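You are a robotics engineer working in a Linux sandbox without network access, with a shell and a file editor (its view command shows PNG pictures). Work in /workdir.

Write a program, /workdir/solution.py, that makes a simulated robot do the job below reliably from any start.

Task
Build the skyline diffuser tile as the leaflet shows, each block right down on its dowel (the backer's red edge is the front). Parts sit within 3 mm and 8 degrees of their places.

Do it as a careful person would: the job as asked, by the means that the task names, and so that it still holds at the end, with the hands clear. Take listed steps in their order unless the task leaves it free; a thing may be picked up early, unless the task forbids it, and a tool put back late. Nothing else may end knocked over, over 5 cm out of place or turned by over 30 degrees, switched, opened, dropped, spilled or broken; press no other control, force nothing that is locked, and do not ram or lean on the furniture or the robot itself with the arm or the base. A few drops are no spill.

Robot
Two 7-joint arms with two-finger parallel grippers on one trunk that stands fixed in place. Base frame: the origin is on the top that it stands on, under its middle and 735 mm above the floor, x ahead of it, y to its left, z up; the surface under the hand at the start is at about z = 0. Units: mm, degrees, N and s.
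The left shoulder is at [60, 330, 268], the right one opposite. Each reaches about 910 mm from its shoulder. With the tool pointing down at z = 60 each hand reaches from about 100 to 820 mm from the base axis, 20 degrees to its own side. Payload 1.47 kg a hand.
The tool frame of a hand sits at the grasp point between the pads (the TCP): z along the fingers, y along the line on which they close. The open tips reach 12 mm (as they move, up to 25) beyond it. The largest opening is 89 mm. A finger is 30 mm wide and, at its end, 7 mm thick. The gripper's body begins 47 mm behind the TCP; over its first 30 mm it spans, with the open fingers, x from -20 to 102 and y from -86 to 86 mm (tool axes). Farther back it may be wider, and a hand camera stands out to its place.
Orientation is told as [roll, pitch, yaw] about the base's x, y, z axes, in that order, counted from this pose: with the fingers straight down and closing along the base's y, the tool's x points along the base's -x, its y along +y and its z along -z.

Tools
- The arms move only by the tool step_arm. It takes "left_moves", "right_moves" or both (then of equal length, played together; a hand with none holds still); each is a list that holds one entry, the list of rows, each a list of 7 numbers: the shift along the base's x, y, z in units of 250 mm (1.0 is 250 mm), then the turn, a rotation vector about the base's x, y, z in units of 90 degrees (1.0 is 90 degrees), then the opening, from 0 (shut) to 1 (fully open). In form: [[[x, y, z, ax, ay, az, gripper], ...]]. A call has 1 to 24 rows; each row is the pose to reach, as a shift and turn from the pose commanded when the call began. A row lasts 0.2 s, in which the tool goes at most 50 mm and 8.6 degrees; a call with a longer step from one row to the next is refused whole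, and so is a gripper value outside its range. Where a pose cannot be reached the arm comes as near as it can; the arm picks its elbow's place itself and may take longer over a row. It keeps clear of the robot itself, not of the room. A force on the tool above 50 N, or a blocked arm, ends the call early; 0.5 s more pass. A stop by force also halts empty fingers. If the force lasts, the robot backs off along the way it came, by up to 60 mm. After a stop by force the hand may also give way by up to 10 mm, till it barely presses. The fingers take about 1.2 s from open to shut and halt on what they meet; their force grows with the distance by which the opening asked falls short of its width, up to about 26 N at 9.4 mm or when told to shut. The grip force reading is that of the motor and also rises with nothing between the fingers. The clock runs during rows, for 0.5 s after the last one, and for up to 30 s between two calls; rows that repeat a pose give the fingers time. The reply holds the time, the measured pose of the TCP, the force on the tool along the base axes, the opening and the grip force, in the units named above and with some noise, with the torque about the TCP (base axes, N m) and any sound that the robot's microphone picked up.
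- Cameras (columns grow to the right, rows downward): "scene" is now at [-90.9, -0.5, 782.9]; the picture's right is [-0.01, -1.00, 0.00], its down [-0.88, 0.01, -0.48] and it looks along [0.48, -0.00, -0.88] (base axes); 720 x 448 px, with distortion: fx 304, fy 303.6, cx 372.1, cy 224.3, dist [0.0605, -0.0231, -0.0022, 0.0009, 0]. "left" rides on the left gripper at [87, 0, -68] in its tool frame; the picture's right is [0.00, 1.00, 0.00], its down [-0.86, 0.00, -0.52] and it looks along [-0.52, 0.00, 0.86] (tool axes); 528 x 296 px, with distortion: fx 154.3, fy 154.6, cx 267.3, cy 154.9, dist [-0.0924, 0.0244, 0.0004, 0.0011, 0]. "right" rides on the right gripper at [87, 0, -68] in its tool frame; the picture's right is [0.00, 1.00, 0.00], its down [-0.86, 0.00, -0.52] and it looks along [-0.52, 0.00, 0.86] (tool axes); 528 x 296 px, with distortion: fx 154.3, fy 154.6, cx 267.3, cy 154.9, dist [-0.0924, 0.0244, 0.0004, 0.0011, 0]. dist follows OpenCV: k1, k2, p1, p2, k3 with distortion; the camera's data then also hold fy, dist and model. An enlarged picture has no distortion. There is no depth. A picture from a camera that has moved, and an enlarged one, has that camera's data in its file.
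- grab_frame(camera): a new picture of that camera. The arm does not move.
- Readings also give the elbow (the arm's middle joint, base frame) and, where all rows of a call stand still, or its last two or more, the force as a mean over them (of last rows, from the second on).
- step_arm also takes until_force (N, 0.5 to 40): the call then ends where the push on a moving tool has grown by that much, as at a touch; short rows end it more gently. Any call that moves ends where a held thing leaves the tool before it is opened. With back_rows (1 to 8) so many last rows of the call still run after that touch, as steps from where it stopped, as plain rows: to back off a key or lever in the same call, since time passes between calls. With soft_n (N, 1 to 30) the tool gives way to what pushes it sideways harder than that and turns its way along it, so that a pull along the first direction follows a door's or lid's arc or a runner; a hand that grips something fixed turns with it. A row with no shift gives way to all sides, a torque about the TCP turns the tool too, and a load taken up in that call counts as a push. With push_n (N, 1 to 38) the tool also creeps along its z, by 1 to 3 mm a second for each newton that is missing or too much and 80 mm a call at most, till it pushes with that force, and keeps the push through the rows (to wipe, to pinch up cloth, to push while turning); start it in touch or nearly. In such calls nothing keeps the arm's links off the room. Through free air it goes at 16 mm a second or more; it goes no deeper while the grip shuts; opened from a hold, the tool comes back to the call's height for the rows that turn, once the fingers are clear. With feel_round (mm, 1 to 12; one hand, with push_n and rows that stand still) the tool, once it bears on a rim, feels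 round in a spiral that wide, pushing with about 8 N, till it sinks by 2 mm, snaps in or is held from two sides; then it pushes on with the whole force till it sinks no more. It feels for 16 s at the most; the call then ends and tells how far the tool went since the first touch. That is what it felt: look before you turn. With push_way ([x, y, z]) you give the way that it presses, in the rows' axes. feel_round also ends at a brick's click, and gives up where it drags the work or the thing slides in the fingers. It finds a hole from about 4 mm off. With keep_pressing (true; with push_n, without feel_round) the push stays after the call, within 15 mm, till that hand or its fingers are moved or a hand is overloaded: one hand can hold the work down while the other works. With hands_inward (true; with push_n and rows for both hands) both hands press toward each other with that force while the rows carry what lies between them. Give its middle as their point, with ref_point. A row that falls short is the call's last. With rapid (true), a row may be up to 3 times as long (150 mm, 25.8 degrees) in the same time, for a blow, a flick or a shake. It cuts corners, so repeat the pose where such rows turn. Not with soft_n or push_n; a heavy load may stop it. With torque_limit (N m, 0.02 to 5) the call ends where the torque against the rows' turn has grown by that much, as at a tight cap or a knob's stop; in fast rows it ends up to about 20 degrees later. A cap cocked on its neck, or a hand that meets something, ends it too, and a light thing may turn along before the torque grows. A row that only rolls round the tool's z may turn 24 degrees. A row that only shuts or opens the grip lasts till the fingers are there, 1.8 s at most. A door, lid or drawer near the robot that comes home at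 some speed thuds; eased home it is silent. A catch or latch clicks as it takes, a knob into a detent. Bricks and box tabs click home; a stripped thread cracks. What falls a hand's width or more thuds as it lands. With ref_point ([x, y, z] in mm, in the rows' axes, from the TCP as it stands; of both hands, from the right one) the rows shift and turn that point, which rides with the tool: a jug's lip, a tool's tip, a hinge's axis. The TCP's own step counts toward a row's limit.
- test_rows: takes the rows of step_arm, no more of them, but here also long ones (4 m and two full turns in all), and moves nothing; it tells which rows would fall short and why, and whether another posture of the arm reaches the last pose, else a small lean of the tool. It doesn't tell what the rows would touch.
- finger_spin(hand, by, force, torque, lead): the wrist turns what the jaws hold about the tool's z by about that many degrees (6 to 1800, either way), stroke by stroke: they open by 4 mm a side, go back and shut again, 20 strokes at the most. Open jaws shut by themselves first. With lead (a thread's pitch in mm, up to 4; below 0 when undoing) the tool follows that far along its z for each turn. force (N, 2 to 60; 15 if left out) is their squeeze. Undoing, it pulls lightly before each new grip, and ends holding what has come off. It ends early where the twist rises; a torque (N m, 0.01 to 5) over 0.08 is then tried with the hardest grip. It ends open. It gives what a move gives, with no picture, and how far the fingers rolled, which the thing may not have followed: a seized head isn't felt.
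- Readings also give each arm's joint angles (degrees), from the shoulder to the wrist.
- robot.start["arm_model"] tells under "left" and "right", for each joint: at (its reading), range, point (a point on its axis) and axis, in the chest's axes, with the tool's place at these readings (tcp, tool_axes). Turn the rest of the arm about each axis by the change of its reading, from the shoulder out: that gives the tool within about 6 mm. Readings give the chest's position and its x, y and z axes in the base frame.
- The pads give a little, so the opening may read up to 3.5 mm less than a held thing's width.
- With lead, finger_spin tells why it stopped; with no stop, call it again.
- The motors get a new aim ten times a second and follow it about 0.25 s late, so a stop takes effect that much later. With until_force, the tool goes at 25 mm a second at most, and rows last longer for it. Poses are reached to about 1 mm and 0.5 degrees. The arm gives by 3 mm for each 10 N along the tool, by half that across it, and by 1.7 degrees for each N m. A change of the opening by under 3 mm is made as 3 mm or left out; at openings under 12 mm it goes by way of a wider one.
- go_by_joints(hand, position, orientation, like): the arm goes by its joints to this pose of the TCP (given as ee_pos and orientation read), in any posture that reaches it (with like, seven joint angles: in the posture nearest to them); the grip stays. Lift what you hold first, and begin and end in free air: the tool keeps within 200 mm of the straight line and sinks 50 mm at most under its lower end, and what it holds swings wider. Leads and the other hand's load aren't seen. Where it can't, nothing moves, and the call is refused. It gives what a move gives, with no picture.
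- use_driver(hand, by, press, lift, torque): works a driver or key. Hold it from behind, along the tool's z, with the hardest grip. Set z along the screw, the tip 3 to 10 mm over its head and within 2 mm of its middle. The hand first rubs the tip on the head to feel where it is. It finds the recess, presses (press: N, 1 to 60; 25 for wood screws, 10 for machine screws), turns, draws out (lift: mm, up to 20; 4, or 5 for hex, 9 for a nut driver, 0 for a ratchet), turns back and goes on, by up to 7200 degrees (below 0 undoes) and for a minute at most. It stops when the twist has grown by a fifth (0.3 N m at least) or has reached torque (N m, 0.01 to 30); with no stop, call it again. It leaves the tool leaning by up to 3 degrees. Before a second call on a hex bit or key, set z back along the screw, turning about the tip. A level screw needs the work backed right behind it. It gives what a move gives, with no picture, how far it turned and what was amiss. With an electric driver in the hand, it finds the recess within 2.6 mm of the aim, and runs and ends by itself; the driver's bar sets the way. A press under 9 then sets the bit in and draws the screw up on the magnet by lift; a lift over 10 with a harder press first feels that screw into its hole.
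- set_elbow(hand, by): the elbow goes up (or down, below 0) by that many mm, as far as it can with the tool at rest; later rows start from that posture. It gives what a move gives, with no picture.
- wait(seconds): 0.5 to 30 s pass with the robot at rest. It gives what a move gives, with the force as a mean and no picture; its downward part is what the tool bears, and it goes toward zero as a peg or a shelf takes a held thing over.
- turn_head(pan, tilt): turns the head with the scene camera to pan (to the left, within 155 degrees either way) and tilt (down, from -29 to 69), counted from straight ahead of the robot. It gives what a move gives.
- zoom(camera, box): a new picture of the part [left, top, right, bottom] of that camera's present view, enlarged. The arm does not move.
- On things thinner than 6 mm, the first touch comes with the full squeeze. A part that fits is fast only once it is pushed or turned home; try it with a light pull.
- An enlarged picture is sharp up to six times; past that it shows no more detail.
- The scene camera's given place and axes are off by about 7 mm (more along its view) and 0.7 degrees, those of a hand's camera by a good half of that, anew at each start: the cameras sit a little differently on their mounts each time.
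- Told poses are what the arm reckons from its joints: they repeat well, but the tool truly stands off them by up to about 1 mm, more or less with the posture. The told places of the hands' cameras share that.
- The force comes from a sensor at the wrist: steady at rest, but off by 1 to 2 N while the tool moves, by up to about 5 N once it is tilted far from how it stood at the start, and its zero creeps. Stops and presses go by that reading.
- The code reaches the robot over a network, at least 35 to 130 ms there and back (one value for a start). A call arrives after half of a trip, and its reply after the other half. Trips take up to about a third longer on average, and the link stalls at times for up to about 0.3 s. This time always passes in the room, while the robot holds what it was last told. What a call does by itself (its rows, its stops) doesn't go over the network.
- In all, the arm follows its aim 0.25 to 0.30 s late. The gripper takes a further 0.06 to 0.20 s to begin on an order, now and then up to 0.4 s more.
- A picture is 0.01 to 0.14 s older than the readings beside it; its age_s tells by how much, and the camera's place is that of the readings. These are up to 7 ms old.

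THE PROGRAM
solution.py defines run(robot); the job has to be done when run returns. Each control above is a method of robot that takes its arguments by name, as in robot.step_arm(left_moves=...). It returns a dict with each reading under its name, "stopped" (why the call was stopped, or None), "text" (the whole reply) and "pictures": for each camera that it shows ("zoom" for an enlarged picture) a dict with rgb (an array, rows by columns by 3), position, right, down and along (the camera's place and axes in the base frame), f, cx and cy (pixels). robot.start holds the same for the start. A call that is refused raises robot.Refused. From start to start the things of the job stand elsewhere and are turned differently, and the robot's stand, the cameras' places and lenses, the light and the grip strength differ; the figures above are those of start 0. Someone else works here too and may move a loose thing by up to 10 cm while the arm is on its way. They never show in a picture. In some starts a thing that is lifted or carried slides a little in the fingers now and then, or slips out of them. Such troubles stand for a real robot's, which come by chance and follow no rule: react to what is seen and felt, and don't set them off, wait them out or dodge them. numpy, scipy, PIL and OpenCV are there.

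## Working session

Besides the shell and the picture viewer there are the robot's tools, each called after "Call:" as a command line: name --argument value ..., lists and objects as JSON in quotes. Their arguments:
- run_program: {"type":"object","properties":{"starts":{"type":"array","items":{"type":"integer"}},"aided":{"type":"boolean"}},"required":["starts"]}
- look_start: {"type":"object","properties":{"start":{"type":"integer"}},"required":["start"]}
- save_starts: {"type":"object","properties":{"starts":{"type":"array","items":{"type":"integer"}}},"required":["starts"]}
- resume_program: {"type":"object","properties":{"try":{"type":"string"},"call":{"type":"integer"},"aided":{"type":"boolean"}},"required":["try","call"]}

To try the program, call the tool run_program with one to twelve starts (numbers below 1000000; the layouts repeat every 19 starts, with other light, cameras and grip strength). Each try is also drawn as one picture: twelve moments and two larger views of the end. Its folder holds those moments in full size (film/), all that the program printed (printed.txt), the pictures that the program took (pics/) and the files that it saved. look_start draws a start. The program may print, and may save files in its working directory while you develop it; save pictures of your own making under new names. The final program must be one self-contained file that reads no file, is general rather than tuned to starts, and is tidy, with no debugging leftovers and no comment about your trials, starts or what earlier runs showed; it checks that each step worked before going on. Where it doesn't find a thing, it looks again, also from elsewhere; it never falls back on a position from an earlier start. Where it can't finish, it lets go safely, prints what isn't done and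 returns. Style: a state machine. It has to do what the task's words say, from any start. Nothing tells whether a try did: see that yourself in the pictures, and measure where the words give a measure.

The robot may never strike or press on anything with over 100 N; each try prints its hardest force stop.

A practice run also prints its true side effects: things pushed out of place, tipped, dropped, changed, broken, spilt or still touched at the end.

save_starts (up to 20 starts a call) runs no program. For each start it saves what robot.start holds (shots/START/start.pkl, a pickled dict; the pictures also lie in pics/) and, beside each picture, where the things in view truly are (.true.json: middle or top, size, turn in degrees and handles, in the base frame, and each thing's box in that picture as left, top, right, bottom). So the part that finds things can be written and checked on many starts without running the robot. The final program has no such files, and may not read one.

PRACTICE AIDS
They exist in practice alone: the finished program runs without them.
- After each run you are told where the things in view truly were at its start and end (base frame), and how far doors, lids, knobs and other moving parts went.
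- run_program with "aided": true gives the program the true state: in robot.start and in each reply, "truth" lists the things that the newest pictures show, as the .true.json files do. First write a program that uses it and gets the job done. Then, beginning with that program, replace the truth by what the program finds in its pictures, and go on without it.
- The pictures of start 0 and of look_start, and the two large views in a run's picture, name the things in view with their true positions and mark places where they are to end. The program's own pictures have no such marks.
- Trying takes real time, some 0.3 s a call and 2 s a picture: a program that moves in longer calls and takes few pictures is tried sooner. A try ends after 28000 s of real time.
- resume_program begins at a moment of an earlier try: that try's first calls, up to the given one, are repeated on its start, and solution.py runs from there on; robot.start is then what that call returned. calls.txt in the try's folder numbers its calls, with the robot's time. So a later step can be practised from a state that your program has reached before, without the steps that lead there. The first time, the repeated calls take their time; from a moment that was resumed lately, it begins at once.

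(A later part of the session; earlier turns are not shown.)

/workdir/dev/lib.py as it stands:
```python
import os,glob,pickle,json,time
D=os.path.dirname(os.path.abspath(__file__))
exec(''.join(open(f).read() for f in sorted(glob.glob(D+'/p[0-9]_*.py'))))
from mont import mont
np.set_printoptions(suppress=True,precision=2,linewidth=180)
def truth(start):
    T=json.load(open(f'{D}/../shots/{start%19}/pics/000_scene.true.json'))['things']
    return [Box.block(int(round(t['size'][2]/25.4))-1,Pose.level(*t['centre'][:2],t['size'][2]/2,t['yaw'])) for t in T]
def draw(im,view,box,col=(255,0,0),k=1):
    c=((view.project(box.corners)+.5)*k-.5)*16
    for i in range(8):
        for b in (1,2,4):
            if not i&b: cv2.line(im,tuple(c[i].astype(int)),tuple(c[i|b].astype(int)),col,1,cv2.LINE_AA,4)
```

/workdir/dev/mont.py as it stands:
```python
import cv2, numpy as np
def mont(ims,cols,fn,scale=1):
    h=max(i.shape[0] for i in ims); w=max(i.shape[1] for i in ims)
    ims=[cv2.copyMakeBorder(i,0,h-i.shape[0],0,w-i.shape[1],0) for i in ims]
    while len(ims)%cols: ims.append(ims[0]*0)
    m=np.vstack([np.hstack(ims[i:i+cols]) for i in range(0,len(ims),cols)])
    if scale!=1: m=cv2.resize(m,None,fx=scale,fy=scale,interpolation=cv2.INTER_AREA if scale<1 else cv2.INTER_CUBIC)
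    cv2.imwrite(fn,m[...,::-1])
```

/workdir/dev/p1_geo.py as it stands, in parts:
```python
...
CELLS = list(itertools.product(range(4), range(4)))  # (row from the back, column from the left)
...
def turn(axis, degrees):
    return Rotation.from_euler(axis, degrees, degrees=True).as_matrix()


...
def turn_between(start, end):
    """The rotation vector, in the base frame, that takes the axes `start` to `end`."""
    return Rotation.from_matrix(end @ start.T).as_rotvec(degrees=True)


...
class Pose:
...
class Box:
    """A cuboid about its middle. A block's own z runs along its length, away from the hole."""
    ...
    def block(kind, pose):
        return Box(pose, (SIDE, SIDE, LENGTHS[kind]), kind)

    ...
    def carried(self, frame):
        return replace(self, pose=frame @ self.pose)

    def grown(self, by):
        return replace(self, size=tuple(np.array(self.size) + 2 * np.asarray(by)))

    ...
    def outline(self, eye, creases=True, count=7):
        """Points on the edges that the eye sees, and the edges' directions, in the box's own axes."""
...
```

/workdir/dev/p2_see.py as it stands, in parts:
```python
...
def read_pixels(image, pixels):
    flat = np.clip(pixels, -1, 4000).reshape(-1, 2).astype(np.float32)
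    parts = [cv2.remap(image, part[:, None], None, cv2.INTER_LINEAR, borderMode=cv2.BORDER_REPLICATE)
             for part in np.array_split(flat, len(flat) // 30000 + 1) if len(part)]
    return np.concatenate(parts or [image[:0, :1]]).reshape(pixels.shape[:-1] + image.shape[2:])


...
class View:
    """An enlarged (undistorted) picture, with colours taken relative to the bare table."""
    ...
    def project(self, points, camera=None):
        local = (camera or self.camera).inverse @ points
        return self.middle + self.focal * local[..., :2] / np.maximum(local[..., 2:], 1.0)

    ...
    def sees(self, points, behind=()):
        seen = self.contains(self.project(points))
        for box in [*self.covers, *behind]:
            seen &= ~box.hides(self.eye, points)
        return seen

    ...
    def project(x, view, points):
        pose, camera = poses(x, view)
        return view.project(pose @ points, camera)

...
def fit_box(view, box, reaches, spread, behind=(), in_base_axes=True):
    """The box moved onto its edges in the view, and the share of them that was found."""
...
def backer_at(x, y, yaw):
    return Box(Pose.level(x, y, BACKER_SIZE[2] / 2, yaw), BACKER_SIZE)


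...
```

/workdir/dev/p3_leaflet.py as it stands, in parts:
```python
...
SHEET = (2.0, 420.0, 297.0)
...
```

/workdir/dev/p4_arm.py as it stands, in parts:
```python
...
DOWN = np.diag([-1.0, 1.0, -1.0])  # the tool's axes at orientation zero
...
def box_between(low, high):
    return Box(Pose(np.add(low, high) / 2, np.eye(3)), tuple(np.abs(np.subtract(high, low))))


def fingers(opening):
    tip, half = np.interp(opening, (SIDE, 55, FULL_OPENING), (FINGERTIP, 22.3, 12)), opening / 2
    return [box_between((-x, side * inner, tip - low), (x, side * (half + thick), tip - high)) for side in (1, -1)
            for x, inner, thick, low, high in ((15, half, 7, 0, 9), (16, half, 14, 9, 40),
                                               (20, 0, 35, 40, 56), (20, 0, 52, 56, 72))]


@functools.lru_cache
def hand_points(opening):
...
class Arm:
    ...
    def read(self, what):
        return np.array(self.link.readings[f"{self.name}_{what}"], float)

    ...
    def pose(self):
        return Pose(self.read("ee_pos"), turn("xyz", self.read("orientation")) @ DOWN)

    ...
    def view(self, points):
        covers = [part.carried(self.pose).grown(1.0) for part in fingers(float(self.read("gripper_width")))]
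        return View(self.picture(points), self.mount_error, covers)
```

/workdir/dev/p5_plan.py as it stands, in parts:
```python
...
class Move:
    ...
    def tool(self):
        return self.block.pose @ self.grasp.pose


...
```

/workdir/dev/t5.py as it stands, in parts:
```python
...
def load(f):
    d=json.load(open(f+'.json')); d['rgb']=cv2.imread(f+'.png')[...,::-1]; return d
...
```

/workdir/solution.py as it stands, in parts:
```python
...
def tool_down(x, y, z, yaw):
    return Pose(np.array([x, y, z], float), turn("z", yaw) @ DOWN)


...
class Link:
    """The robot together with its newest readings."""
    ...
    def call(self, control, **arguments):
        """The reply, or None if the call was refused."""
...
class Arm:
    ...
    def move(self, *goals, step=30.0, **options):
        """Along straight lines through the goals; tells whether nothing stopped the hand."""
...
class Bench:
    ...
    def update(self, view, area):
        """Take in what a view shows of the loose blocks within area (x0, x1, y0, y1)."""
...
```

```bash
cd /workdir; wc -l dev/p[0-9]*; cut -c1-230 runs/008_start7/printed.txt | head -16; cat > dev/calls.py <<'EOF'
import sys,pickle,numpy as np
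np.set_printoptions(suppress=True,precision=1,linewidth=200)
L=pickle.load(open(sys.argv[1]+'/log.pkl','rb')); a,b=int(sys.argv[2]),int(sys.argv[3]); h='left'
for e in L:
    if not a<=e['call']<=b: continue
    if e['t']=='state': print('--',e['name']); continue
    kw,r=e['kw'],e['r']
    h=kw.get('hand') or ('left' if 'left_moves' in kw else 'right' if 'right_moves' in kw else h)
    if e['t'] in('zoom','test_rows'): print(e['call'],e['t'],kw.get('camera',''),kw.get('box','')); continue
    rows=kw.get(h+'_moves',[[[0]*7]])[0]; l=np.array(rows[-1])
    print(e['call'],f"{r['time']:.1f}",e['t'][:4],h[0],len(rows),l[:3]*250,l[3:6]*90,round(l[6]*89),'|',np.array(r[h+'_ee_pos']),np.array(r[h+'_orientation']),'F',np.array(r[h+'_wrist_force']),'T',np.array(r[h+'_torque'])*1000,'w',r[h+'_gripper_width'],(r['stopped'] or '')[:int(sys.argv[4]) if len(sys.argv)>4 else 70], ('el %s'%np.array(r[h+'_elbow']).round()) if len(sys.argv)>5 else '')
EOF
python3 dev/calls.py runs/008_start7 84 130
```

```text
    1 dev/p0.npy
  186 dev/p1_geo.py
  337 dev/p2_see.py
   47 dev/p3_leaflet.py
  190 dev/p4_arm.py
  140 dev/p5_plan.py
  362 dev/p6_job.py
 1263 total
3 t4 cpu0.1 find_tile->CALIBRATE OBPGPGOBBOGPGPBO [555.1 -70.9 132.5]
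26 t38 cpu0.6 calibrate->SURVEY [338.8  10.5] -6.63 [-3.5 -3.9 -2.9 -0.6  0.2  0.3] [339.   10.2] -6.50 [-2.4  3.5 -0.6 -0.1 -0.1 -0.1]
41 t64 cpu2.3 survey->CHOOSE  miss[0, 1, 0, 2]
41 t64 cpu0.5 choose->APPROACH left k0 [365.  163.8  12.7] up1.0 tilt0 g1.4 c2.1 -> (2, 0)
44 t68 cpu0.3 approach->GRIP left k0 [365.8 163.8  12.7] up1.0 tilt0 g1.4 c4.2 -> (2, 0) miss[0, 0, 0, 2]
52 t81 cpu0.0 grip->CARRY 
54 t85 cpu0.0 carry->AIM 
59 t90 cpu0.0 aim->LOWER held [0.5 0.  1.2] [ 0.   0.4 -0. ] ['s1.00', 'tile[ 0.3 -0.5] -0.09 s0.99']
60 t93 cpu0.0 lower->RELEASE off [-0.   0.3  0.4] rot[-0.1  0.1 -0.2] F[-0.6  0.   0.5] T[ 30. -70.  10.] stopped in row 11 (left hand): the force on the tool changed by as much as was asked; the commanded pose now lies on the row
63 t98 cpu0.0 release->CHOOSE 
63 t98 cpu0.5 choose->APPROACH left k0 [191.7 -15.6  12.7] up1.0 tilt0 g1.4 c2.8 -> (3, 2)
65 t100 cpu0.2 approach->GRIP left k0 [192.5 -16.   12.7] up1.0 tilt0 g1.4 c2.8 -> (3, 2) miss[0, 0, 0, 2]
73 t112 cpu0.0 grip->CARRY 
75 t117 cpu0.0 carry->AIM 
80 t122 cpu0.1 aim->LOWER held [ 1.1 -0.1  0.9] [0.  0.5 0. ] ['s1.00', 'tile[ 0.6 -0.3] -0.19 s0.80']
81 t125 cpu0.0 lower->RELEASE off [0.5 0.2 0.2] rot[0.  0.4 0. ] F[-0.4  0.3  1. ] T[ 30. -30.  10.] stopped in row 10 (left hand): the force on the tool changed by as much as was asked; the commanded pose now lies on the row's li
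84 129.6 step l 6 [  0.    0.  122.8] [0. 0. 0.] 45 | [278.   -1.9 200.5] [ 0.  -0.2 -6.8] F [-0.5 -0.1  0. ] T [ 20. -60.  10.] w 45.2  
-- choose
-- approach
85 133.3 go_b l 1 [0 0 0] [0 0 0] 0 | [ 220.5 -133.6  200.1] [-0.1 -0.1 99. ] F [-0.4  0.1  0.2] T [  0. -50.   0.] w 45.2  
86 zoom left [189, 33, 365, 192]
-- grip
87 test_rows  
88 135.4 step l 4 [  0.2   1.1 -54. ] [-0.1  0.1 -1.8] 52 | [ 220.9 -132.9  145.9] [-0.1 -0.1 97.3] F [-0.3  0.   0.2] T [ 10. -40.   0.] w 52.0  
89 140.9 step l 24 [  -0.2    0.4 -110. ] [-0.1  0.1 -0.1] 52 | [ 221.  -132.2   35.7] [-0.1 -0.1 97.3] F [-0.4  0.   0.3] T [ 10. -40.   0.] w 52.0  
90 142.0 step l 2 [-0.3 -0.3  0.2] [-0.1  0.1 -0.1] 52 | [ 220.6 -132.7   36.1] [ 0.5  0.4 97.2] F [-0.3  0.1  0.1] T [-10. -40. -10.] w 52.0  
91 143.2 step l 2 [ 0.1  0.2 -0.2] [ 0.5 -0.4 -0. ] 52 | [ 220.7 -132.6   35.8] [-0.1 -0.1 97.3] F [-0.4 -0.1  0.2] T [ 20. -50.   0.] w 52.0  
92 144.2 step l 2 [0.  0.1 0.1] [-0.1  0.1 -0.1] 52 | [ 220.6 -132.7   35.9] [-0.1  0.  97.3] F [-0.4 -0.2  0.2] T [ 40. -50.   0.] w 52.0  
93 zoom left [203, 135, 330, 245]
94 146.1 step l 2 [0. 0. 0.] [0. 0. 0.] 0 | [ 220.6 -132.7   35.9] [-0.1 -0.1 97. ] F [-0.4  0.   0.4] T [ 20. -70.   0.] w 38.0  
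-- carry
95 147.6 step l 4 [ 0.  0. 10.] [0. 0. 0.] 0 | [ 220.5 -132.5   46.5] [-0.1  0.  97. ] F [-0.6  0.  -0.2] T [ 10. -80.   0.] w 38.0  
96 150.5 step l 11 [131.3  81.9 117.1] [ -0.    0.1 -13.5] 0 | [352.4 -49.8 163.4] [ 0.1  0.1 83.8] F [-0.4  0.   0.1] T [ 10. -50.   0.] w 38.0  
-- aim
97 151.9 step l 4 [ -0.6  -0.8 -86.5] [ 0.1 -0.1 -0.3] 0 | [351.3 -51.4  76.5] [-0.2 -0.2 83.2] F [-0.4  0.1  0.1] T [-10. -50.   0.] w 38.0  
98 zoom left [194, 97, 327, 235]
99 153.2 step l 2 [ 0.2  1.3 -8.7] [-1.5  0.4  0. ] 0 | [351.6 -49.2  68.2] [ 0.1  1.5 83.2] F [-0.4  0.1 -0.1] T [-10. -70.  10.] w 38.0  
100 154.3 step l 2 [-0.1 -0.9 -0.4] [ 0.1 -0.1  0. ] 0 | [351.5 -50.4  67.5] [ 0.   1.5 83.2] F [-0.3  0.  -0.1] T [ 20. -50.   0.] w 38.0  
101 155.3 step l 2 [-0.   0.3  0.3] [ 0.1 -0.   0. ] 0 | [351.5 -50.3  67.4] [ 0.1  1.5 83.2] F [-0.3 -0.1 -0.2] T [ 30. -40.   0.] w 38.0  
-- lower
102 157.0 step l 11 [ -0.    0.2 -23.6] [ 0.1 -0.1  0. ] 0 | [352.  -49.7  60.3] [ 0.1  1.4 83.2] F [-0.4  0.3  0.1] T [ 60. -50.   0.] w 38.0 stopped in row 5 (left hand): the force on the tool changed by as much 
103 158.5 step l 4 [0. 0. 6.] [0. 0. 0.] 0 | [351.4 -50.   67.3] [ 0.   1.5 83.2] F [-0.5  0.   0. ] T [ 10. -60.   0.] w 38.0  
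-- aim
104 159.6 step l 2 [ 0.5 -0.6  9.5] [ 0.1 -0.   0.3] 0 | [352.  -50.7  76.7] [ 0.1  0.9 83.8] F [-0.2  0.   0. ] T [  0. -20.   0.] w 38.0  
105 zoom left [195, 98, 327, 236]
106 160.9 step l 2 [-0.6 -0.2 -9.3] [ 1.5 -0.3 -0.6] 0 | [351.4 -50.9  67.5] [-0.3 -0.7 83. ] F [-0.3  0.2  0.1] T [-20. -30.   0.] w 38.0  
107 161.9 step l 2 [-0.   0.  -0.1] [-0.1  0.3  0.2] 0 | [351.4 -51.   67.3] [ 0.2 -0.5 83. ] F [-0.2  0.1 -0.1] T [-10. -20.   0.] w 38.0  
108 163.0 step l 2 [-0.   0.1  0.1] [ 0.1 -0.2  0.2] 0 | [351.4 -50.8  67.2] [-0.3 -0.6 83.5] F [-0.3  0.  -0.1] T [ 10. -40.   0.] w 38.0  
-- lower
109 164.8 step l 11 [ -0.   -0.1 -23.8] [ 0.   0.3 -0.3] 0 | [351.7 -50.5  59.4] [-0.3 -0.7 83.5] F [-0.6  0.3  0.2] T [ 30. -60.  10.] w 38.0 stopped in row 6 (left hand): the force on the tool changed by as much 
110 166.3 step l 4 [0. 0. 6.] [0. 0. 0.] 0 | [351.4 -50.6  65.9] [-0.3 -0.6 83.5] F [-0.5  0.1 -0.1] T [-10. -60.   0.] w 38.0  
-- aim
111 167.4 step l 2 [ 0.5 -0.7 10.5] [0.  0.3 0.1] 0 | [351.9 -51.4  76.3] [ 0.2 -0.5 83.5] F [-0.4  0.  -0.1] T [ 10. -50.   0.] w 38.0  
112 zoom left [194, 97, 328, 236]
113 168.7 step l 2 [-0.3  1.  -8.4] [-2.  -0.  -0.2] 0 | [351.9 -50.2  67.4] [-0.2  1.7 83. ] F [-0.5  0.1  0. ] T [  0. -60.   0.] w 38.0  
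114 169.7 step l 2 [-0.3 -0.2  0.5] [0.2 0.1 0.3] 0 | [351.8 -50.4  68.4] [ 0.3  1.3 83.5] F [-0.4  0.1 -0.1] T [  0. -50.   0.] w 38.0  
115 170.8 step l 2 [-0.2  0.  -0.5] [-0.2 -0.3 -0.2] 0 | [351.3 -50.8  67.5] [-0.2  1.7 83. ] F [-0.3  0.2  0.2] T [-20. -40.  10.] w 38.0  
-- lower
116 172.6 step l 11 [  0.3   0.4 -23.6] [0.2 0.1 0.3] 0 | [351.2 -50.   60.4] [-0.1  1.6 83.5] F [-0.3  0.4  0.1] T [ 60. -70.  10.] w 38.0 stopped in row 5 (left hand): the force on the tool changed by as much 
117 174.1 step l 4 [0. 0. 6.] [0. 0. 0.] 0 | [351.1 -50.4  66.4] [-0.2  1.6 83.5] F [-0.5  0.   0. ] T [ 10. -60.  10.] w 38.0  
-- aim
118 175.2 step l 2 [ 0.8 -0.3 10.5] [0.1 0.1 0.1] 0 | [352.1 -51.2  77.1] [-0.2  1.6 83.5] F [-0.3 -0.1  0. ] T [ 30. -40.  10.] w 38.0  
119 zoom left [196, 99, 327, 236]
120 176.4 step l 2 [-0.9 -0.1 -9.3] [ 2.4 -0.1 -0.4] 0 | [350.9 -51.3  67.2] [-0.1 -0.9 82.9] F [-0.4 -0.1  0. ] T [ 10. -40.   0.] w 38.0  
121 177.5 step l 2 [ 0.3 -0.   0.6] [-0.1  0.1  0.2] 0 | [351.5 -51.2  68.8] [ 0.3 -0.7 83.4] F [-0.4  0.3  0. ] T [-30. -50. -10.] w 38.0  
122 178.6 step l 2 [-0.3 -0.1 -1. ] [ 0.  -0.4 -0.3] 0 | [351.1 -51.   67.4] [-0.1 -0.8 82.9] F [-0.6  0.   0. ] T [  0. -80.   0.] w 38.0  
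-- lower
123 180.3 step l 11 [  0.1  -0.3 -23.6] [-0.   0.1  0.2] 0 | [351.6 -51.3  59.8] [-0.2 -0.8 82.9] F [-0.4  0.2  0. ] T [-20. -50.   0.] w 38.0 stopped in row 6 (left hand): the force on the tool changed by as much 
124 181.8 step l 4 [0. 0. 6.] [0. 0. 0.] 0 | [350.9 -51.1  65.3] [-0.2 -0.8 82.9] F [-0.3  0.1  0. ] T [-10. -40.   0.] w 38.0  
-- aim
125 182.9 step l 2 [ 0.8 -0.3 11.5] [-0.   0.1  0.7] 0 | [351.9 -51.6  77.4] [-0.1 -0.9 83.6] F [-0.3  0.   0. ] T [ 10. -40.   0.] w 38.0  
126 zoom left [195, 97, 328, 235]
127 184.2 step l 2 [-0.6  0.1 -9.4] [ 0.1  0.  -0.4] 0 | [351.  -51.9  67.2] [-0.1 -0.9 83.1] F [-0.3  0.2  0.2] T [-20. -40.   0.] w 38.0  
128 185.2 step l 2 [0.3 0.4 0.8] [0.1 0.  0.1] 0 | [351.9 -50.8  68.3] [-0.1 -0.9 83.1] F [-0.5  0.2  0.1] T [-20. -70.   0.] w 38.0  
129 186.3 step l 2 [-0.6 -0.7 -0.3] [0.1 0.  0.1] 0 | [350.9 -51.9  68. ] [-0.1 -0.9 83.1] F [-0.5  0.   0.2] T [ 10. -70.   0.] w 38.0  
-- lower
130 188.2 step l 11 [  0.4   0.4 -24. ] [0.1 0.  0.1] 0 | [351.7 -51.3  59.5] [-0.1 -0.9 83.1] F [-0.4  0.4  0.4] T [ 30. -50.   0.] w 38.0 stopped in row 6 (left hand): the force on the tool changed by as much 
-- give_up
```

View /workdir/runs/008_start7/film.png

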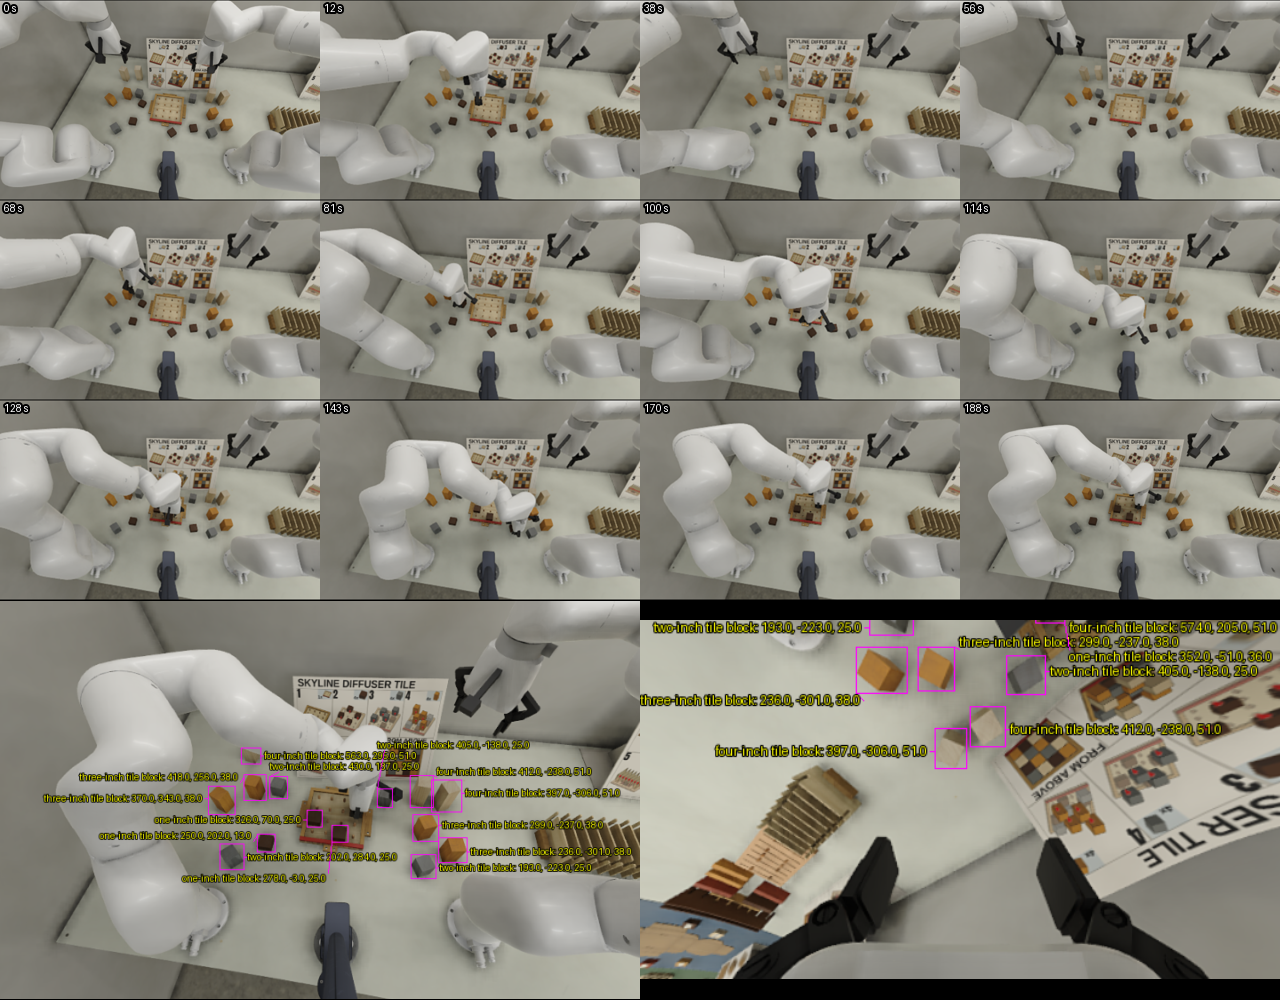

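```bash
cd /workdir/dev; ls ../runs/008_start7/pics | head -5; ls ../runs/008_start7/pics | wc -l; cat >> lib.py <<'EOF'
class Shot: pass
def shots(run):
    """the zooms of a run with the program's state at the time"""
    L=pickle.load(open(f'{D}/../runs/{run}/log.pkl','rb')); F=sorted(glob.glob(f'{D}/../runs/{run}/pics/*_zoom.png')); out=[]; st=''; n=0
    for e in L:
        if e['t']=='state': st=e['name']
        if e['t']!='zoom': continue
        s=Shot(); s.state=st; s.call=e['call']; s.cam=e['kw']['camera']; s.file=F[n]; n+=1
        s.pic=dict(e['pic'],rgb=cv2.imread(s.file)[...,::-1].copy()); z=pickle.loads(e['state']); s.z=z; s.truth=e['r'].get('truth')
        s.loose=[Box.block(k,Pose(p,R)) for k,p,R in z['loose']]; s.placed=z['placed']
        s.held=z['held'] and Box.block(z['held'][0],Pose(*z['held'][1:])); s.backer=z['backer'] and backer_at(*z['backer']); s.leaflet=z['leaflet'] and Box(Pose(*z['leaflet']),SHEET)
        if s.cam=='scene': s.err=z['se']; s.covers=[]
        else:
            s.err=z['me'][s.cam]; s.tool=Pose(np.array(z['rd'][s.cam+'_ee_pos']),turn('xyz',z['rd'][s.cam+'_orientation'])@DOWN)
            s.covers=[p.carried(s.tool).grown(1.0) for p in fingers(z['rd'][s.cam+'_gripper_width'])]
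        s.view=lambda s=s:View(s.pic,s.err,s.covers); out.append(s)
    return out
PLAN=dict(zip(CELLS,['BGOP'.index(c) for c in 'OBPGPGOBBOGPGPBO']))
EOF
cat > t8.py <<'EOF'
from lib import *
ims=[]
for s in shots('008_start7'):
    if s.state!='aim': continue
    v=s.view(); b=s.held.carried(s.tool)
    f,sup=fit_box(v,b,(5,3,2,1,.7),(4,.1,4,.1,4,.1),in_base_axes=False)
    h=f.carried(s.tool.inverse); print(s.call,h.pose.p,turn_between(DOWN,h.pose.R),sup)
    im=cv2.resize((255*(s.pic['rgb']/255)**.6).astype(np.uint8),None,fx=1.5,fy=1.5,interpolation=cv2.INTER_CUBIC); 
    p,_=f.outline(v.eye); P=f.pose@p
    for q in (v.project(P[v.sees(P)])+.5)*1.5-.5: cv2.circle(im,tuple(np.int32(q*16)),16,(0,255,0),-1,cv2.LINE_AA,4)
    ims.append(im)
print(s.truth if isinstance(s.truth,list) else s.truth.keys())
mont(ims[2:6],2,'/tmp/a.png')
EOF
python3 t8.py | cut -c1-900
```

```text
000_left.json
000_left.png
000_right.json
000_right.png
000_scene.json
72
56 [-0.46  0.04 22.01] [-0.01  0.36  0.02] 1.0
77 [-1.1  -0.08 22.3 ] [-0.01  0.46 -0.01] 1.0
98 [-0.48  0.04 23.12] [-0.02 -1.37  0.03] 1.0
105 [-0.47  0.17 22.71] [-0.03  0.59  0.08] 1.0
112 [-0.65  0.09 23.21] [-0.04 -1.49  0.07] 1.0
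119 [-0.5   0.03 23.06] [-0.05  0.77  0.06] 1.0
126 [-0.6  -0.03 23.35] [-0.06  0.97  0.06] 1.0
[{'name': 'three-inch tile block', 'centre': [418.0, 256.0, 38.0], 'size': [38.0, 38.0, 76.0], 'yaw': -103.0, 'tilt': 0, 'foot_top_z': [0.0, 76.0]}, {'name': 'one-inch tile block', 'centre': [250.0, 202.0, 13.0], 'size': [38.0, 38.0, 25.0], 'yaw': -97.0, 'tilt': 0, 'foot_top_z': [0.0, 25.0]}, {'name': 'four-inch tile block', 'centre': [574.0, 205.0, 51.0], 'size': [38.0, 38.0, 102.0], 'yaw': -91.0, 'tilt': 0, 'foot_top_z': [0.0, 102.0]}, {'name': 'two-inch tile block', 'centre': [202.0, 284.0, 25.0], 'size': [38.0, 38.0, 51.0], 'yaw': -51.0, 'tilt': 0, 'foot_top_z': [0.0, 51.0]}, {'name': 'four-inch tile block', 'centre': [412.0, -238.0, 51.0], 'size': [38.0, 38.0, 102.0], 'yaw': -100.0, 'tilt': 0, 'foot_top_z': [0.0, 102.0]}, {'name': 'two-inch tile block', 'centre': [193.0, -223.0, 25.0], 'size': [38.0, 38.0, 51.0], 'yaw': -70.0, 'tilt': 0, 'foot_top_z': [0.0, 51.0]}, {'name': 'three-i
```

View /tmp/a.png

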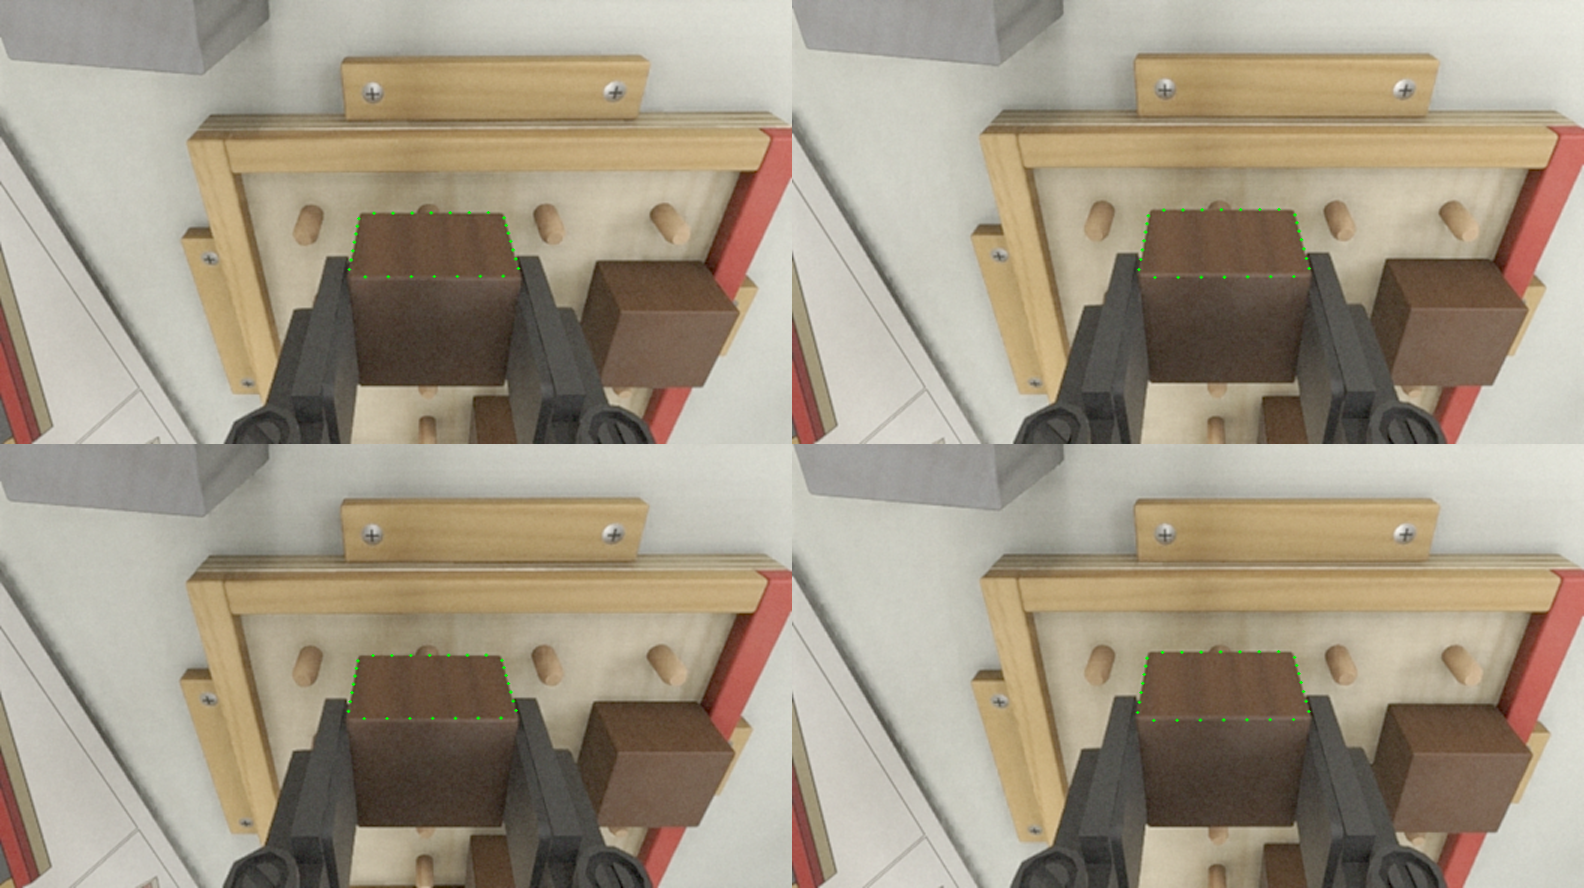

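```bash
cd /workdir/dev; python3 - <<'EOF'
s=open('p4_arm.py').read()
a=s.index('    return [box_between((-x, side * inner'); b=s.index('@functools.lru_cache')
s=s[:a]+'''    return [box_between((-x, side * half, tip - low), (x, side * (half + thick), tip - high)) for side in (1, -1)
            for x, thick, low, high in ((15, 7, 0, 9), (16, 14, 9, 40), (20, 35, 40, 56), (20, 52, 56, 72))]


'''+s[b:]
open('p4_arm.py','w').write(s)
EOF
cat > t8.py <<'EOF'
from lib import *
ims=[]
for s in shots('008_start7'):
    if s.state!='aim' and s.call!=93: continue
    v=s.view(); b=(s.held or Box.block(0,Pose(np.array([0,0,23.]),DOWN))).carried(s.tool)
    f,sup=fit_box(v,b,(5,3,2,1,.7),(4,.1,4,.1,4,.1),in_base_axes=False)
    h=f.carried(s.tool.inverse); print(s.call,h.pose.p,turn_between(DOWN,h.pose.R),sup,[ (t['centre'],t['tilt']) for t in s.truth if 'one' in t['name'] and np.linalg.norm(t['centre']-f.pose.p)<10],f.pose.p)
    # rectify in the camera's own frame
    U,V=np.meshgrid(np.arange(-.1,.1,.002),np.arange(-.1,.55,.001))
    im=read_pixels(s.pic['rgb'],np.stack([U,V],-1)*v.focal+v.middle)
    ims.append((255*(im/255)**.5).astype(np.uint8))
mont(ims[2:],6,'/tmp/a.png',1.4)
EOF
python3 t8.py | cut -c1-900
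```

```text
56 [-0.74  0.05 22.61] [-0.02  0.92  0.03] 1.0 [([326.0, 71.0, 55.0], 0)] [326.4   71.42  54.59]
77 [-1.29 -0.07 22.66] [-0.01  0.78 -0.01] 1.0 [([279.0, -2.0, 55.0], 0)] [279.73  -2.15  54.13]
93 [-1.03 -0.28 23.59] [-0.02 -0.84 -0.05] 1.0 [([221.0, -133.0, 13.0], 0)] [ 220.79 -131.64   12.31]
98 [-0.8   0.05 23.8 ] [-0.02 -0.72  0.03] 1.0 [([351.0, -52.0, 53.0], 0)] [351.44 -50.53  52.7 ]
105 [-0.71  0.17 23.2 ] [-0.04  1.03  0.08] 1.0 [([352.0, -51.0, 54.0], 1)] [351.83 -50.34  53.49]
112 [-1.    0.1  23.93] [-0.04 -0.84  0.07] 1.0 [([352.0, -51.0, 53.0], 1)] [351.85 -50.18  52.38]
119 [-0.62  0.03 23.32] [-0.06  1.02  0.07] 1.0 [([352.0, -52.0, 54.0], 2)] [352.15 -51.24  53.77]
126 [-0.69 -0.02 23.54] [-0.06  1.14  0.06] 1.0 [([352.0, -51.0, 54.0], 1)] [352.08 -50.55  53.87]
```

View /tmp/a.png

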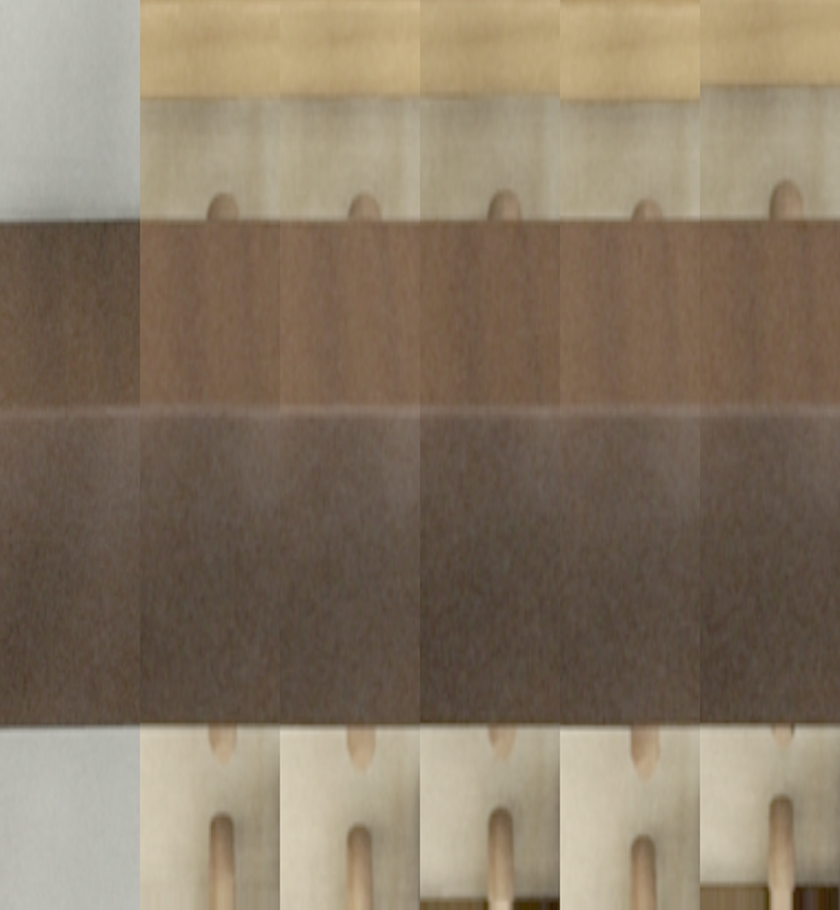

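```bash
cd /workdir/dev; cat > exp.sh <<'EOF'
#!/bin/bash
cd /workdir/dev; cat p[0-9]_*.py $1 > ../solution.py
EOF
chmod +x exp.sh
cat > e1.py <<'EOF'

np.set_printoptions(suppress=True, precision=1, linewidth=200)
def run(robot):
    s=pickle_start(robot); link=Link(s); a=Arm(link,'left'); a.opening=0
    a.move(tool_down(351,-51,227,83.4))
    def raw(rows,tag,**kw):
        p0=a.pose; q0=a.read('joint angles')
        r=link.call('step_arm',left_moves=[[[*(np.array(x[:3])/250).tolist(),*(np.array(x[3:])/90).tolist(),0] for x in rows]],**kw)
        print(tag,'cmd',np.array(rows[-1],float),'got',a.pose.p-p0.p,turn_between(p0.R,a.pose.R),'at',a.pose.p,a.read('orientation'),'dq',a.read('joint angles')-q0)
    Z=[0]*6
    for i in range(3): raw([Z],'zero')
    for d in ([.5,0,0],[.5,0,0],[.5,0,0],[-.5,0,0],[-.5,0,0],[0,.5,0],[0,.5,0],[0,-.5,0],[0,-.5,0]): raw([d+[0,0,0]]*2,'small')
    for k in range(2):
        for i in range(5): raw([[0,0,-2.5*(j+1),0,0,0] for j in range(8)],'down',**(dict(until_force=5) if k else {}))
        raw([[0,0,25*(j+1),0,0,0] for j in range(4)],'up')
    for i in range(3): raw([Z]*6,'zero6')
class S: pass
def pickle_start(robot):
    import pickle
    class W:
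        def __getattr__(s,n): return getattr(robot,n)
    w=W(); s0=pickle.load(open('/workdir/shots/7/start.pkl','rb')); w.start=dict(s0); w.start.update({k:v for k,v in robot.start.items() if k!='pictures'}); return w
EOF
./exp.sh e1.py
```

```text
(no output)
```

Call:
resume_program --try "008_start7" --call 97

```text
start 7: the program ran to its end; ended at 198 s after 28 calls; force stops 0; side effects: tile brown4 is still touched; picture: runs/009_start7/film.png
truly, at the start (base frame, mm): three-inch tile block middle [418.0, 256.0, 38.0], turned -103.0 degrees; one-inch tile block middle [250.0, 202.0, 13.0], turned -97.0 degrees; four-inch tile block middle [574.0, 205.0, 51.0], turned -91.0 degrees; two-inch tile block middle [202.0, 284.0, 25.0], turned -51.0 degrees; four-inch tile block middle [412.0, -238.0, 51.0], turned -100.0 degrees; two-inch tile block middle [193.0, -223.0, 25.0], turned -70.0 degrees; three-inch tile block middle [299.0, -237.0, 38.0], turned -72.0 degrees; one-inch tile block middle [192.0, -16.0, 13.0], turned -143.0 degrees; one-inch tile block middle [366.0, 164.0, 13.0], turned -116.0 degrees; three-inch tile block middle [370.0, 343.0, 38.0], turned -120.0 degrees; two-inch tile block middle [430.0, 187.0, 25.0], turned -105.0 degrees; four-inch tile block middle [563.0, 295.0, 51.0], turned -107.0 degrees; two-inch tile block middle [405.0, -138.0, 25.0], turned -102.0 degrees; four-inch tile block middle [397.0, -306.0, 51.0], turned -69.0 degrees; one-inch tile block middle [221.0, -133.0, 13.0], turned -82.0 degrees; three-inch tile block middle [236.0, -301.0, 38.0], turned -86.0 degrees
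truly, at the end (base frame, mm): three-inch tile block middle [418.0, 256.0, 38.0], turned -103.0 degrees; one-inch tile block middle [250.0, 202.0, 13.0], turned -97.0 degrees; four-inch tile block middle [574.0, 205.0, 51.0], turned -91.0 degrees; two-inch tile block middle [202.0, 284.0, 25.0], turned -51.0 degrees; four-inch tile block middle [412.0, -238.0, 51.0], turned -100.0 degrees; two-inch tile block middle [193.0, -223.0, 25.0], turned -70.0 degrees; three-inch tile block middle [299.0, -237.0, 38.0], turned -72.0 degrees; one-inch tile block middle [278.0, -2.0, 25.0], turned 173.0 degrees; one-inch tile block middle [326.0, 70.0, 25.0], turned -97.0 degrees; three-inch tile block middle [370.0, 343.0, 38.0], turned -120.0 degrees; two-inch tile block middle [430.0, 187.0, 25.0], turned -105.0 degrees; four-inch tile block middle [563.0, 295.0, 51.0], turned -107.0 degrees; two-inch tile block middle [405.0, -138.0, 25.0], turned -102.0 degrees; four-inch tile block middle [397.0, -306.0, 51.0], turned -69.0 degrees; one-inch tile block middle [352.0, -51.0, 204.0], turned -97.0 degrees; three-inch tile block middle [236.0, -301.0, 38.0], turned -86.0 degrees
  0.1 83.2] dq [0. 0. 0. 0. 0. 0. 0.]
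small cmd [ 0.  -0.5  0.   0.   0.   0. ] got [-0.3 -1.2  1. ] [0. 0. 0.] at [352.  -50.8 227.8] [ 0.1  0.1 83.2] dq [ 0.   0.1  0.  -0.3  0.   0.2  0. ]
down cmd [  0.   0. -20.   0.   0.   0.] got [  0.    0.4 -20.9] [ 0.   0.1 -0. ] at [352.  -50.4 206.9] [ 0.2  0.1 83.2] dq [-0.1  1.   0.2  2.3 -0.1 -3.3  0.1]
down cmd [  0.   0. -20.   0.   0.   0.] got [ -0.5  -0.1 -19.2] [-0.  -0.1  0. ] at [351.5 -50.5 187.7] [ 0.1  0.1 83.2] dq [-0.1  1.2  0.2  2.   0.  -3.1  0.1]
down cmd [  0.   0. -20.   0.   0.   0.] got [  0.1   0.3 -21. ] [0. 0. 0.] at [351.6 -50.2 166.7] [ 0.1  0.1 83.2] dq [-0.2  1.5  0.1  1.8 -0.1 -3.3  0. ]
down cmd [  0.   0. -20.   0.   0.   0.] got [  0.3  -0.3 -19.3] [0. 0. 0.] at [351.9 -50.5 147.4] [ 0.1  0.1 83.2] dq [-0.1  1.6  0.1  1.4 -0.1 -3.1  0.1]
down cmd [  0.   0. -20.   0.   0.   0.] got [ -0.1  -0.1 -20.5] [ 0.   0.1 -0. ] at [351.8 -50.6 126.9] [ 0.2  0.1 83.2] dq [-0.2  1.9  0.2  1.2 -0.2 -3.1  0.1]
up cmd [  0.   0. 100.   0.   0.   0.] got [ -0.7   0.3 100.9] [-0.  -0.1  0. ] at [351.1 -50.3 227.8] [ 0.1  0.1 83.2] dq [-0.8 -7.4  0.8 -8.4  0.4 15.9 -0.3]
down cmd [  0.   0. -20.   0.   0.   0.] got [  0.5  -0.4 -21. ] [ 0.   0.1 -0. ] at [351.6 -50.7 206.8] [ 0.2  0.1 83.2] dq [-0.1  1.2  0.1  2.   0.  -3.3  0.1]
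down cmd [  0.   0. -20.   0.   0.   0.] got [  0.1   0.3 -19.6] [-0.  -0.1  0. ] at [351.7 -50.4 187.2] [ 0.1  0.1 83.2] dq [-0.1  1.2  0.2  2.  -0.2 -3.2  0. ]
down cmd [  0.   0. -20.   0.   0.   0.] got [  0.1   0.2 -19.9] [0. 0. 0.] at [351.8 -50.2 167.3] [ 0.1  0.1 83.2] dq [-0.2  1.5  0.1  1.7 -0.1 -3.1  0.1]
down cmd [  0.   0. -20.   0.   0.   0.] got [  0.3  -0.3 -20.3] [ 0.   0.1 -0. ] at [352.1 -50.5 147. ] [ 0.2  0.1 83.2] dq [-0.1  1.7  0.1  1.5 -0.2 -3.2  0.1]
down cmd [  0.   0. -20.   0.   0.   0.] got [ -0.1  -0.2 -19.7] [0. 0. 0.] at [352.  -50.7 127.3] [ 0.2  0.1 83.2] dq [-0.1  1.9  0.1  1.2 -0.2 -3.1  0.2]
up cmd [  0.   0. 100.   0.   0.   0.] got [ -0.6   0.5 100.2] [ 0.1 -0.   0. ] at [351.4 -50.2 227.5] [ 0.2  0.  83.2] dq [-0.8 -7.4  0.8 -8.5  0.7 15.9 -0.5]
zero6 cmd [0. 0. 0. 0. 0. 0.] got [ 0.4 -0.2  0. ] [-0.1 -0.1  0. ] at [351.8 -50.4 227.5] [ 0.1  0.1 83.2] dq [ 0.   0.   0.   0.   0.  -0.1  0. ]
zero6 cmd [0. 0. 0. 0. 0. 0.] got [0. 0. 0.] [0. 0. 0.] at [351.8 -50.4 227.5] [ 0.1  0.1 83.2] dq [0. 0. 0. 0. 0. 0. 0.]
zero6 cmd [0. 0. 0. 0. 0. 0.] got [0. 0. 0.] [0. 0. 0.] at [351.8 -50.4 227.5] [ 0.1  0.1 83.2] dq [0. 0. 0. 0. 0. 0. 0.]
```

```bash
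cd /workdir; head -13 runs/009_start7/printed.txt
```

```text
zero cmd [0. 0. 0. 0. 0. 0.] got [-0.1  0.1 -0.5] [0. 0. 0.] at [351.5 -50.6 227.1] [ 0.1  0.1 83.2] dq [0.  0.  0.  0.1 0.  0.  0. ]
zero cmd [0. 0. 0. 0. 0. 0.] got [ 0.1 -0.1  0.1] [0. 0. 0.] at [351.6 -50.7 227.2] [ 0.1  0.1 83.2] dq [0. 0. 0. 0. 0. 0. 0.]
zero cmd [0. 0. 0. 0. 0. 0.] got [0. 0. 0.] [0. 0. 0.] at [351.6 -50.7 227.2] [ 0.1  0.1 83.2] dq [0. 0. 0. 0. 0. 0. 0.]
small cmd [0.5 0.  0.  0.  0.  0. ] got [-0.1  0.   0. ] [0. 0. 0.] at [351.5 -50.7 227.2] [ 0.1  0.1 83.2] dq [0. 0. 0. 0. 0. 0. 0.]
small cmd [0.5 0.  0.  0.  0.  0. ] got [0.5 0.1 0.1] [0. 0. 0.] at [352.  -50.6 227.3] [ 0.1  0.1 83.2] dq [-0.1  0.1 -0.1 -0.2  0.   0.  -0.1]
small cmd [0.5 0.  0.  0.  0.  0. ] got [0. 0. 0.] [0. 0. 0.] at [352.  -50.6 227.3] [ 0.1  0.1 83.2] dq [0. 0. 0. 0. 0. 0. 0.]
small cmd [-0.5  0.   0.   0.   0.   0. ] got [0. 0. 0.] [0. 0. 0.] at [352.  -50.6 227.3] [ 0.1  0.1 83.2] dq [0. 0. 0. 0. 0. 0. 0.]
small cmd [-0.5  0.   0.   0.   0.   0. ] got [-0.1  0.   0. ] [0. 0. 0.] at [351.9 -50.6 227.3] [ 0.1  0.1 83.2] dq [0. 0. 0. 0. 0. 0. 0.]
small cmd [0.  0.5 0.  0.  0.  0. ] got [0.1 0.  0. ] [0. 0. 0.] at [352.  -50.6 227.3] [ 0.1  0.1 83.2] dq [0. 0. 0. 0. 0. 0. 0.]
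small cmd [0.  0.5 0.  0.  0.  0. ] got [ 0.3  1.1 -0.5] [0. 0. 0.] at [352.3 -49.5 226.8] [ 0.1  0.1 83.2] dq [ 0.  -0.1  0.   0.2  0.  -0.1  0. ]
small cmd [ 0.  -0.5  0.   0.   0.   0. ] got [ 0.  -0.1  0. ] [0. 0. 0.] at [352.3 -49.6 226.8] [ 0.1  0.1 83.2] dq [0. 0. 0. 0. 0. 0. 0.]
small cmd [ 0.  -0.5  0.   0.   0.   0. ] got [-0.3 -1.2  1. ] [0. 0. 0.] at [352.  -50.8 227.8] [ 0.1  0.1 83.2] dq [ 0.   0.1  0.  -0.3  0.   0.2  0. ]
down cmd [  0.   0. -20.   0.   0.   0.] got [  0.    0.4 -20.9] [ 0.   0.1 -0. ] at [352.  -50.4 206.9] [ 0.2  0.1 83.2] dq [-0.1  1.   0.2  2.3 -0.1 -3.3  0.1]
```

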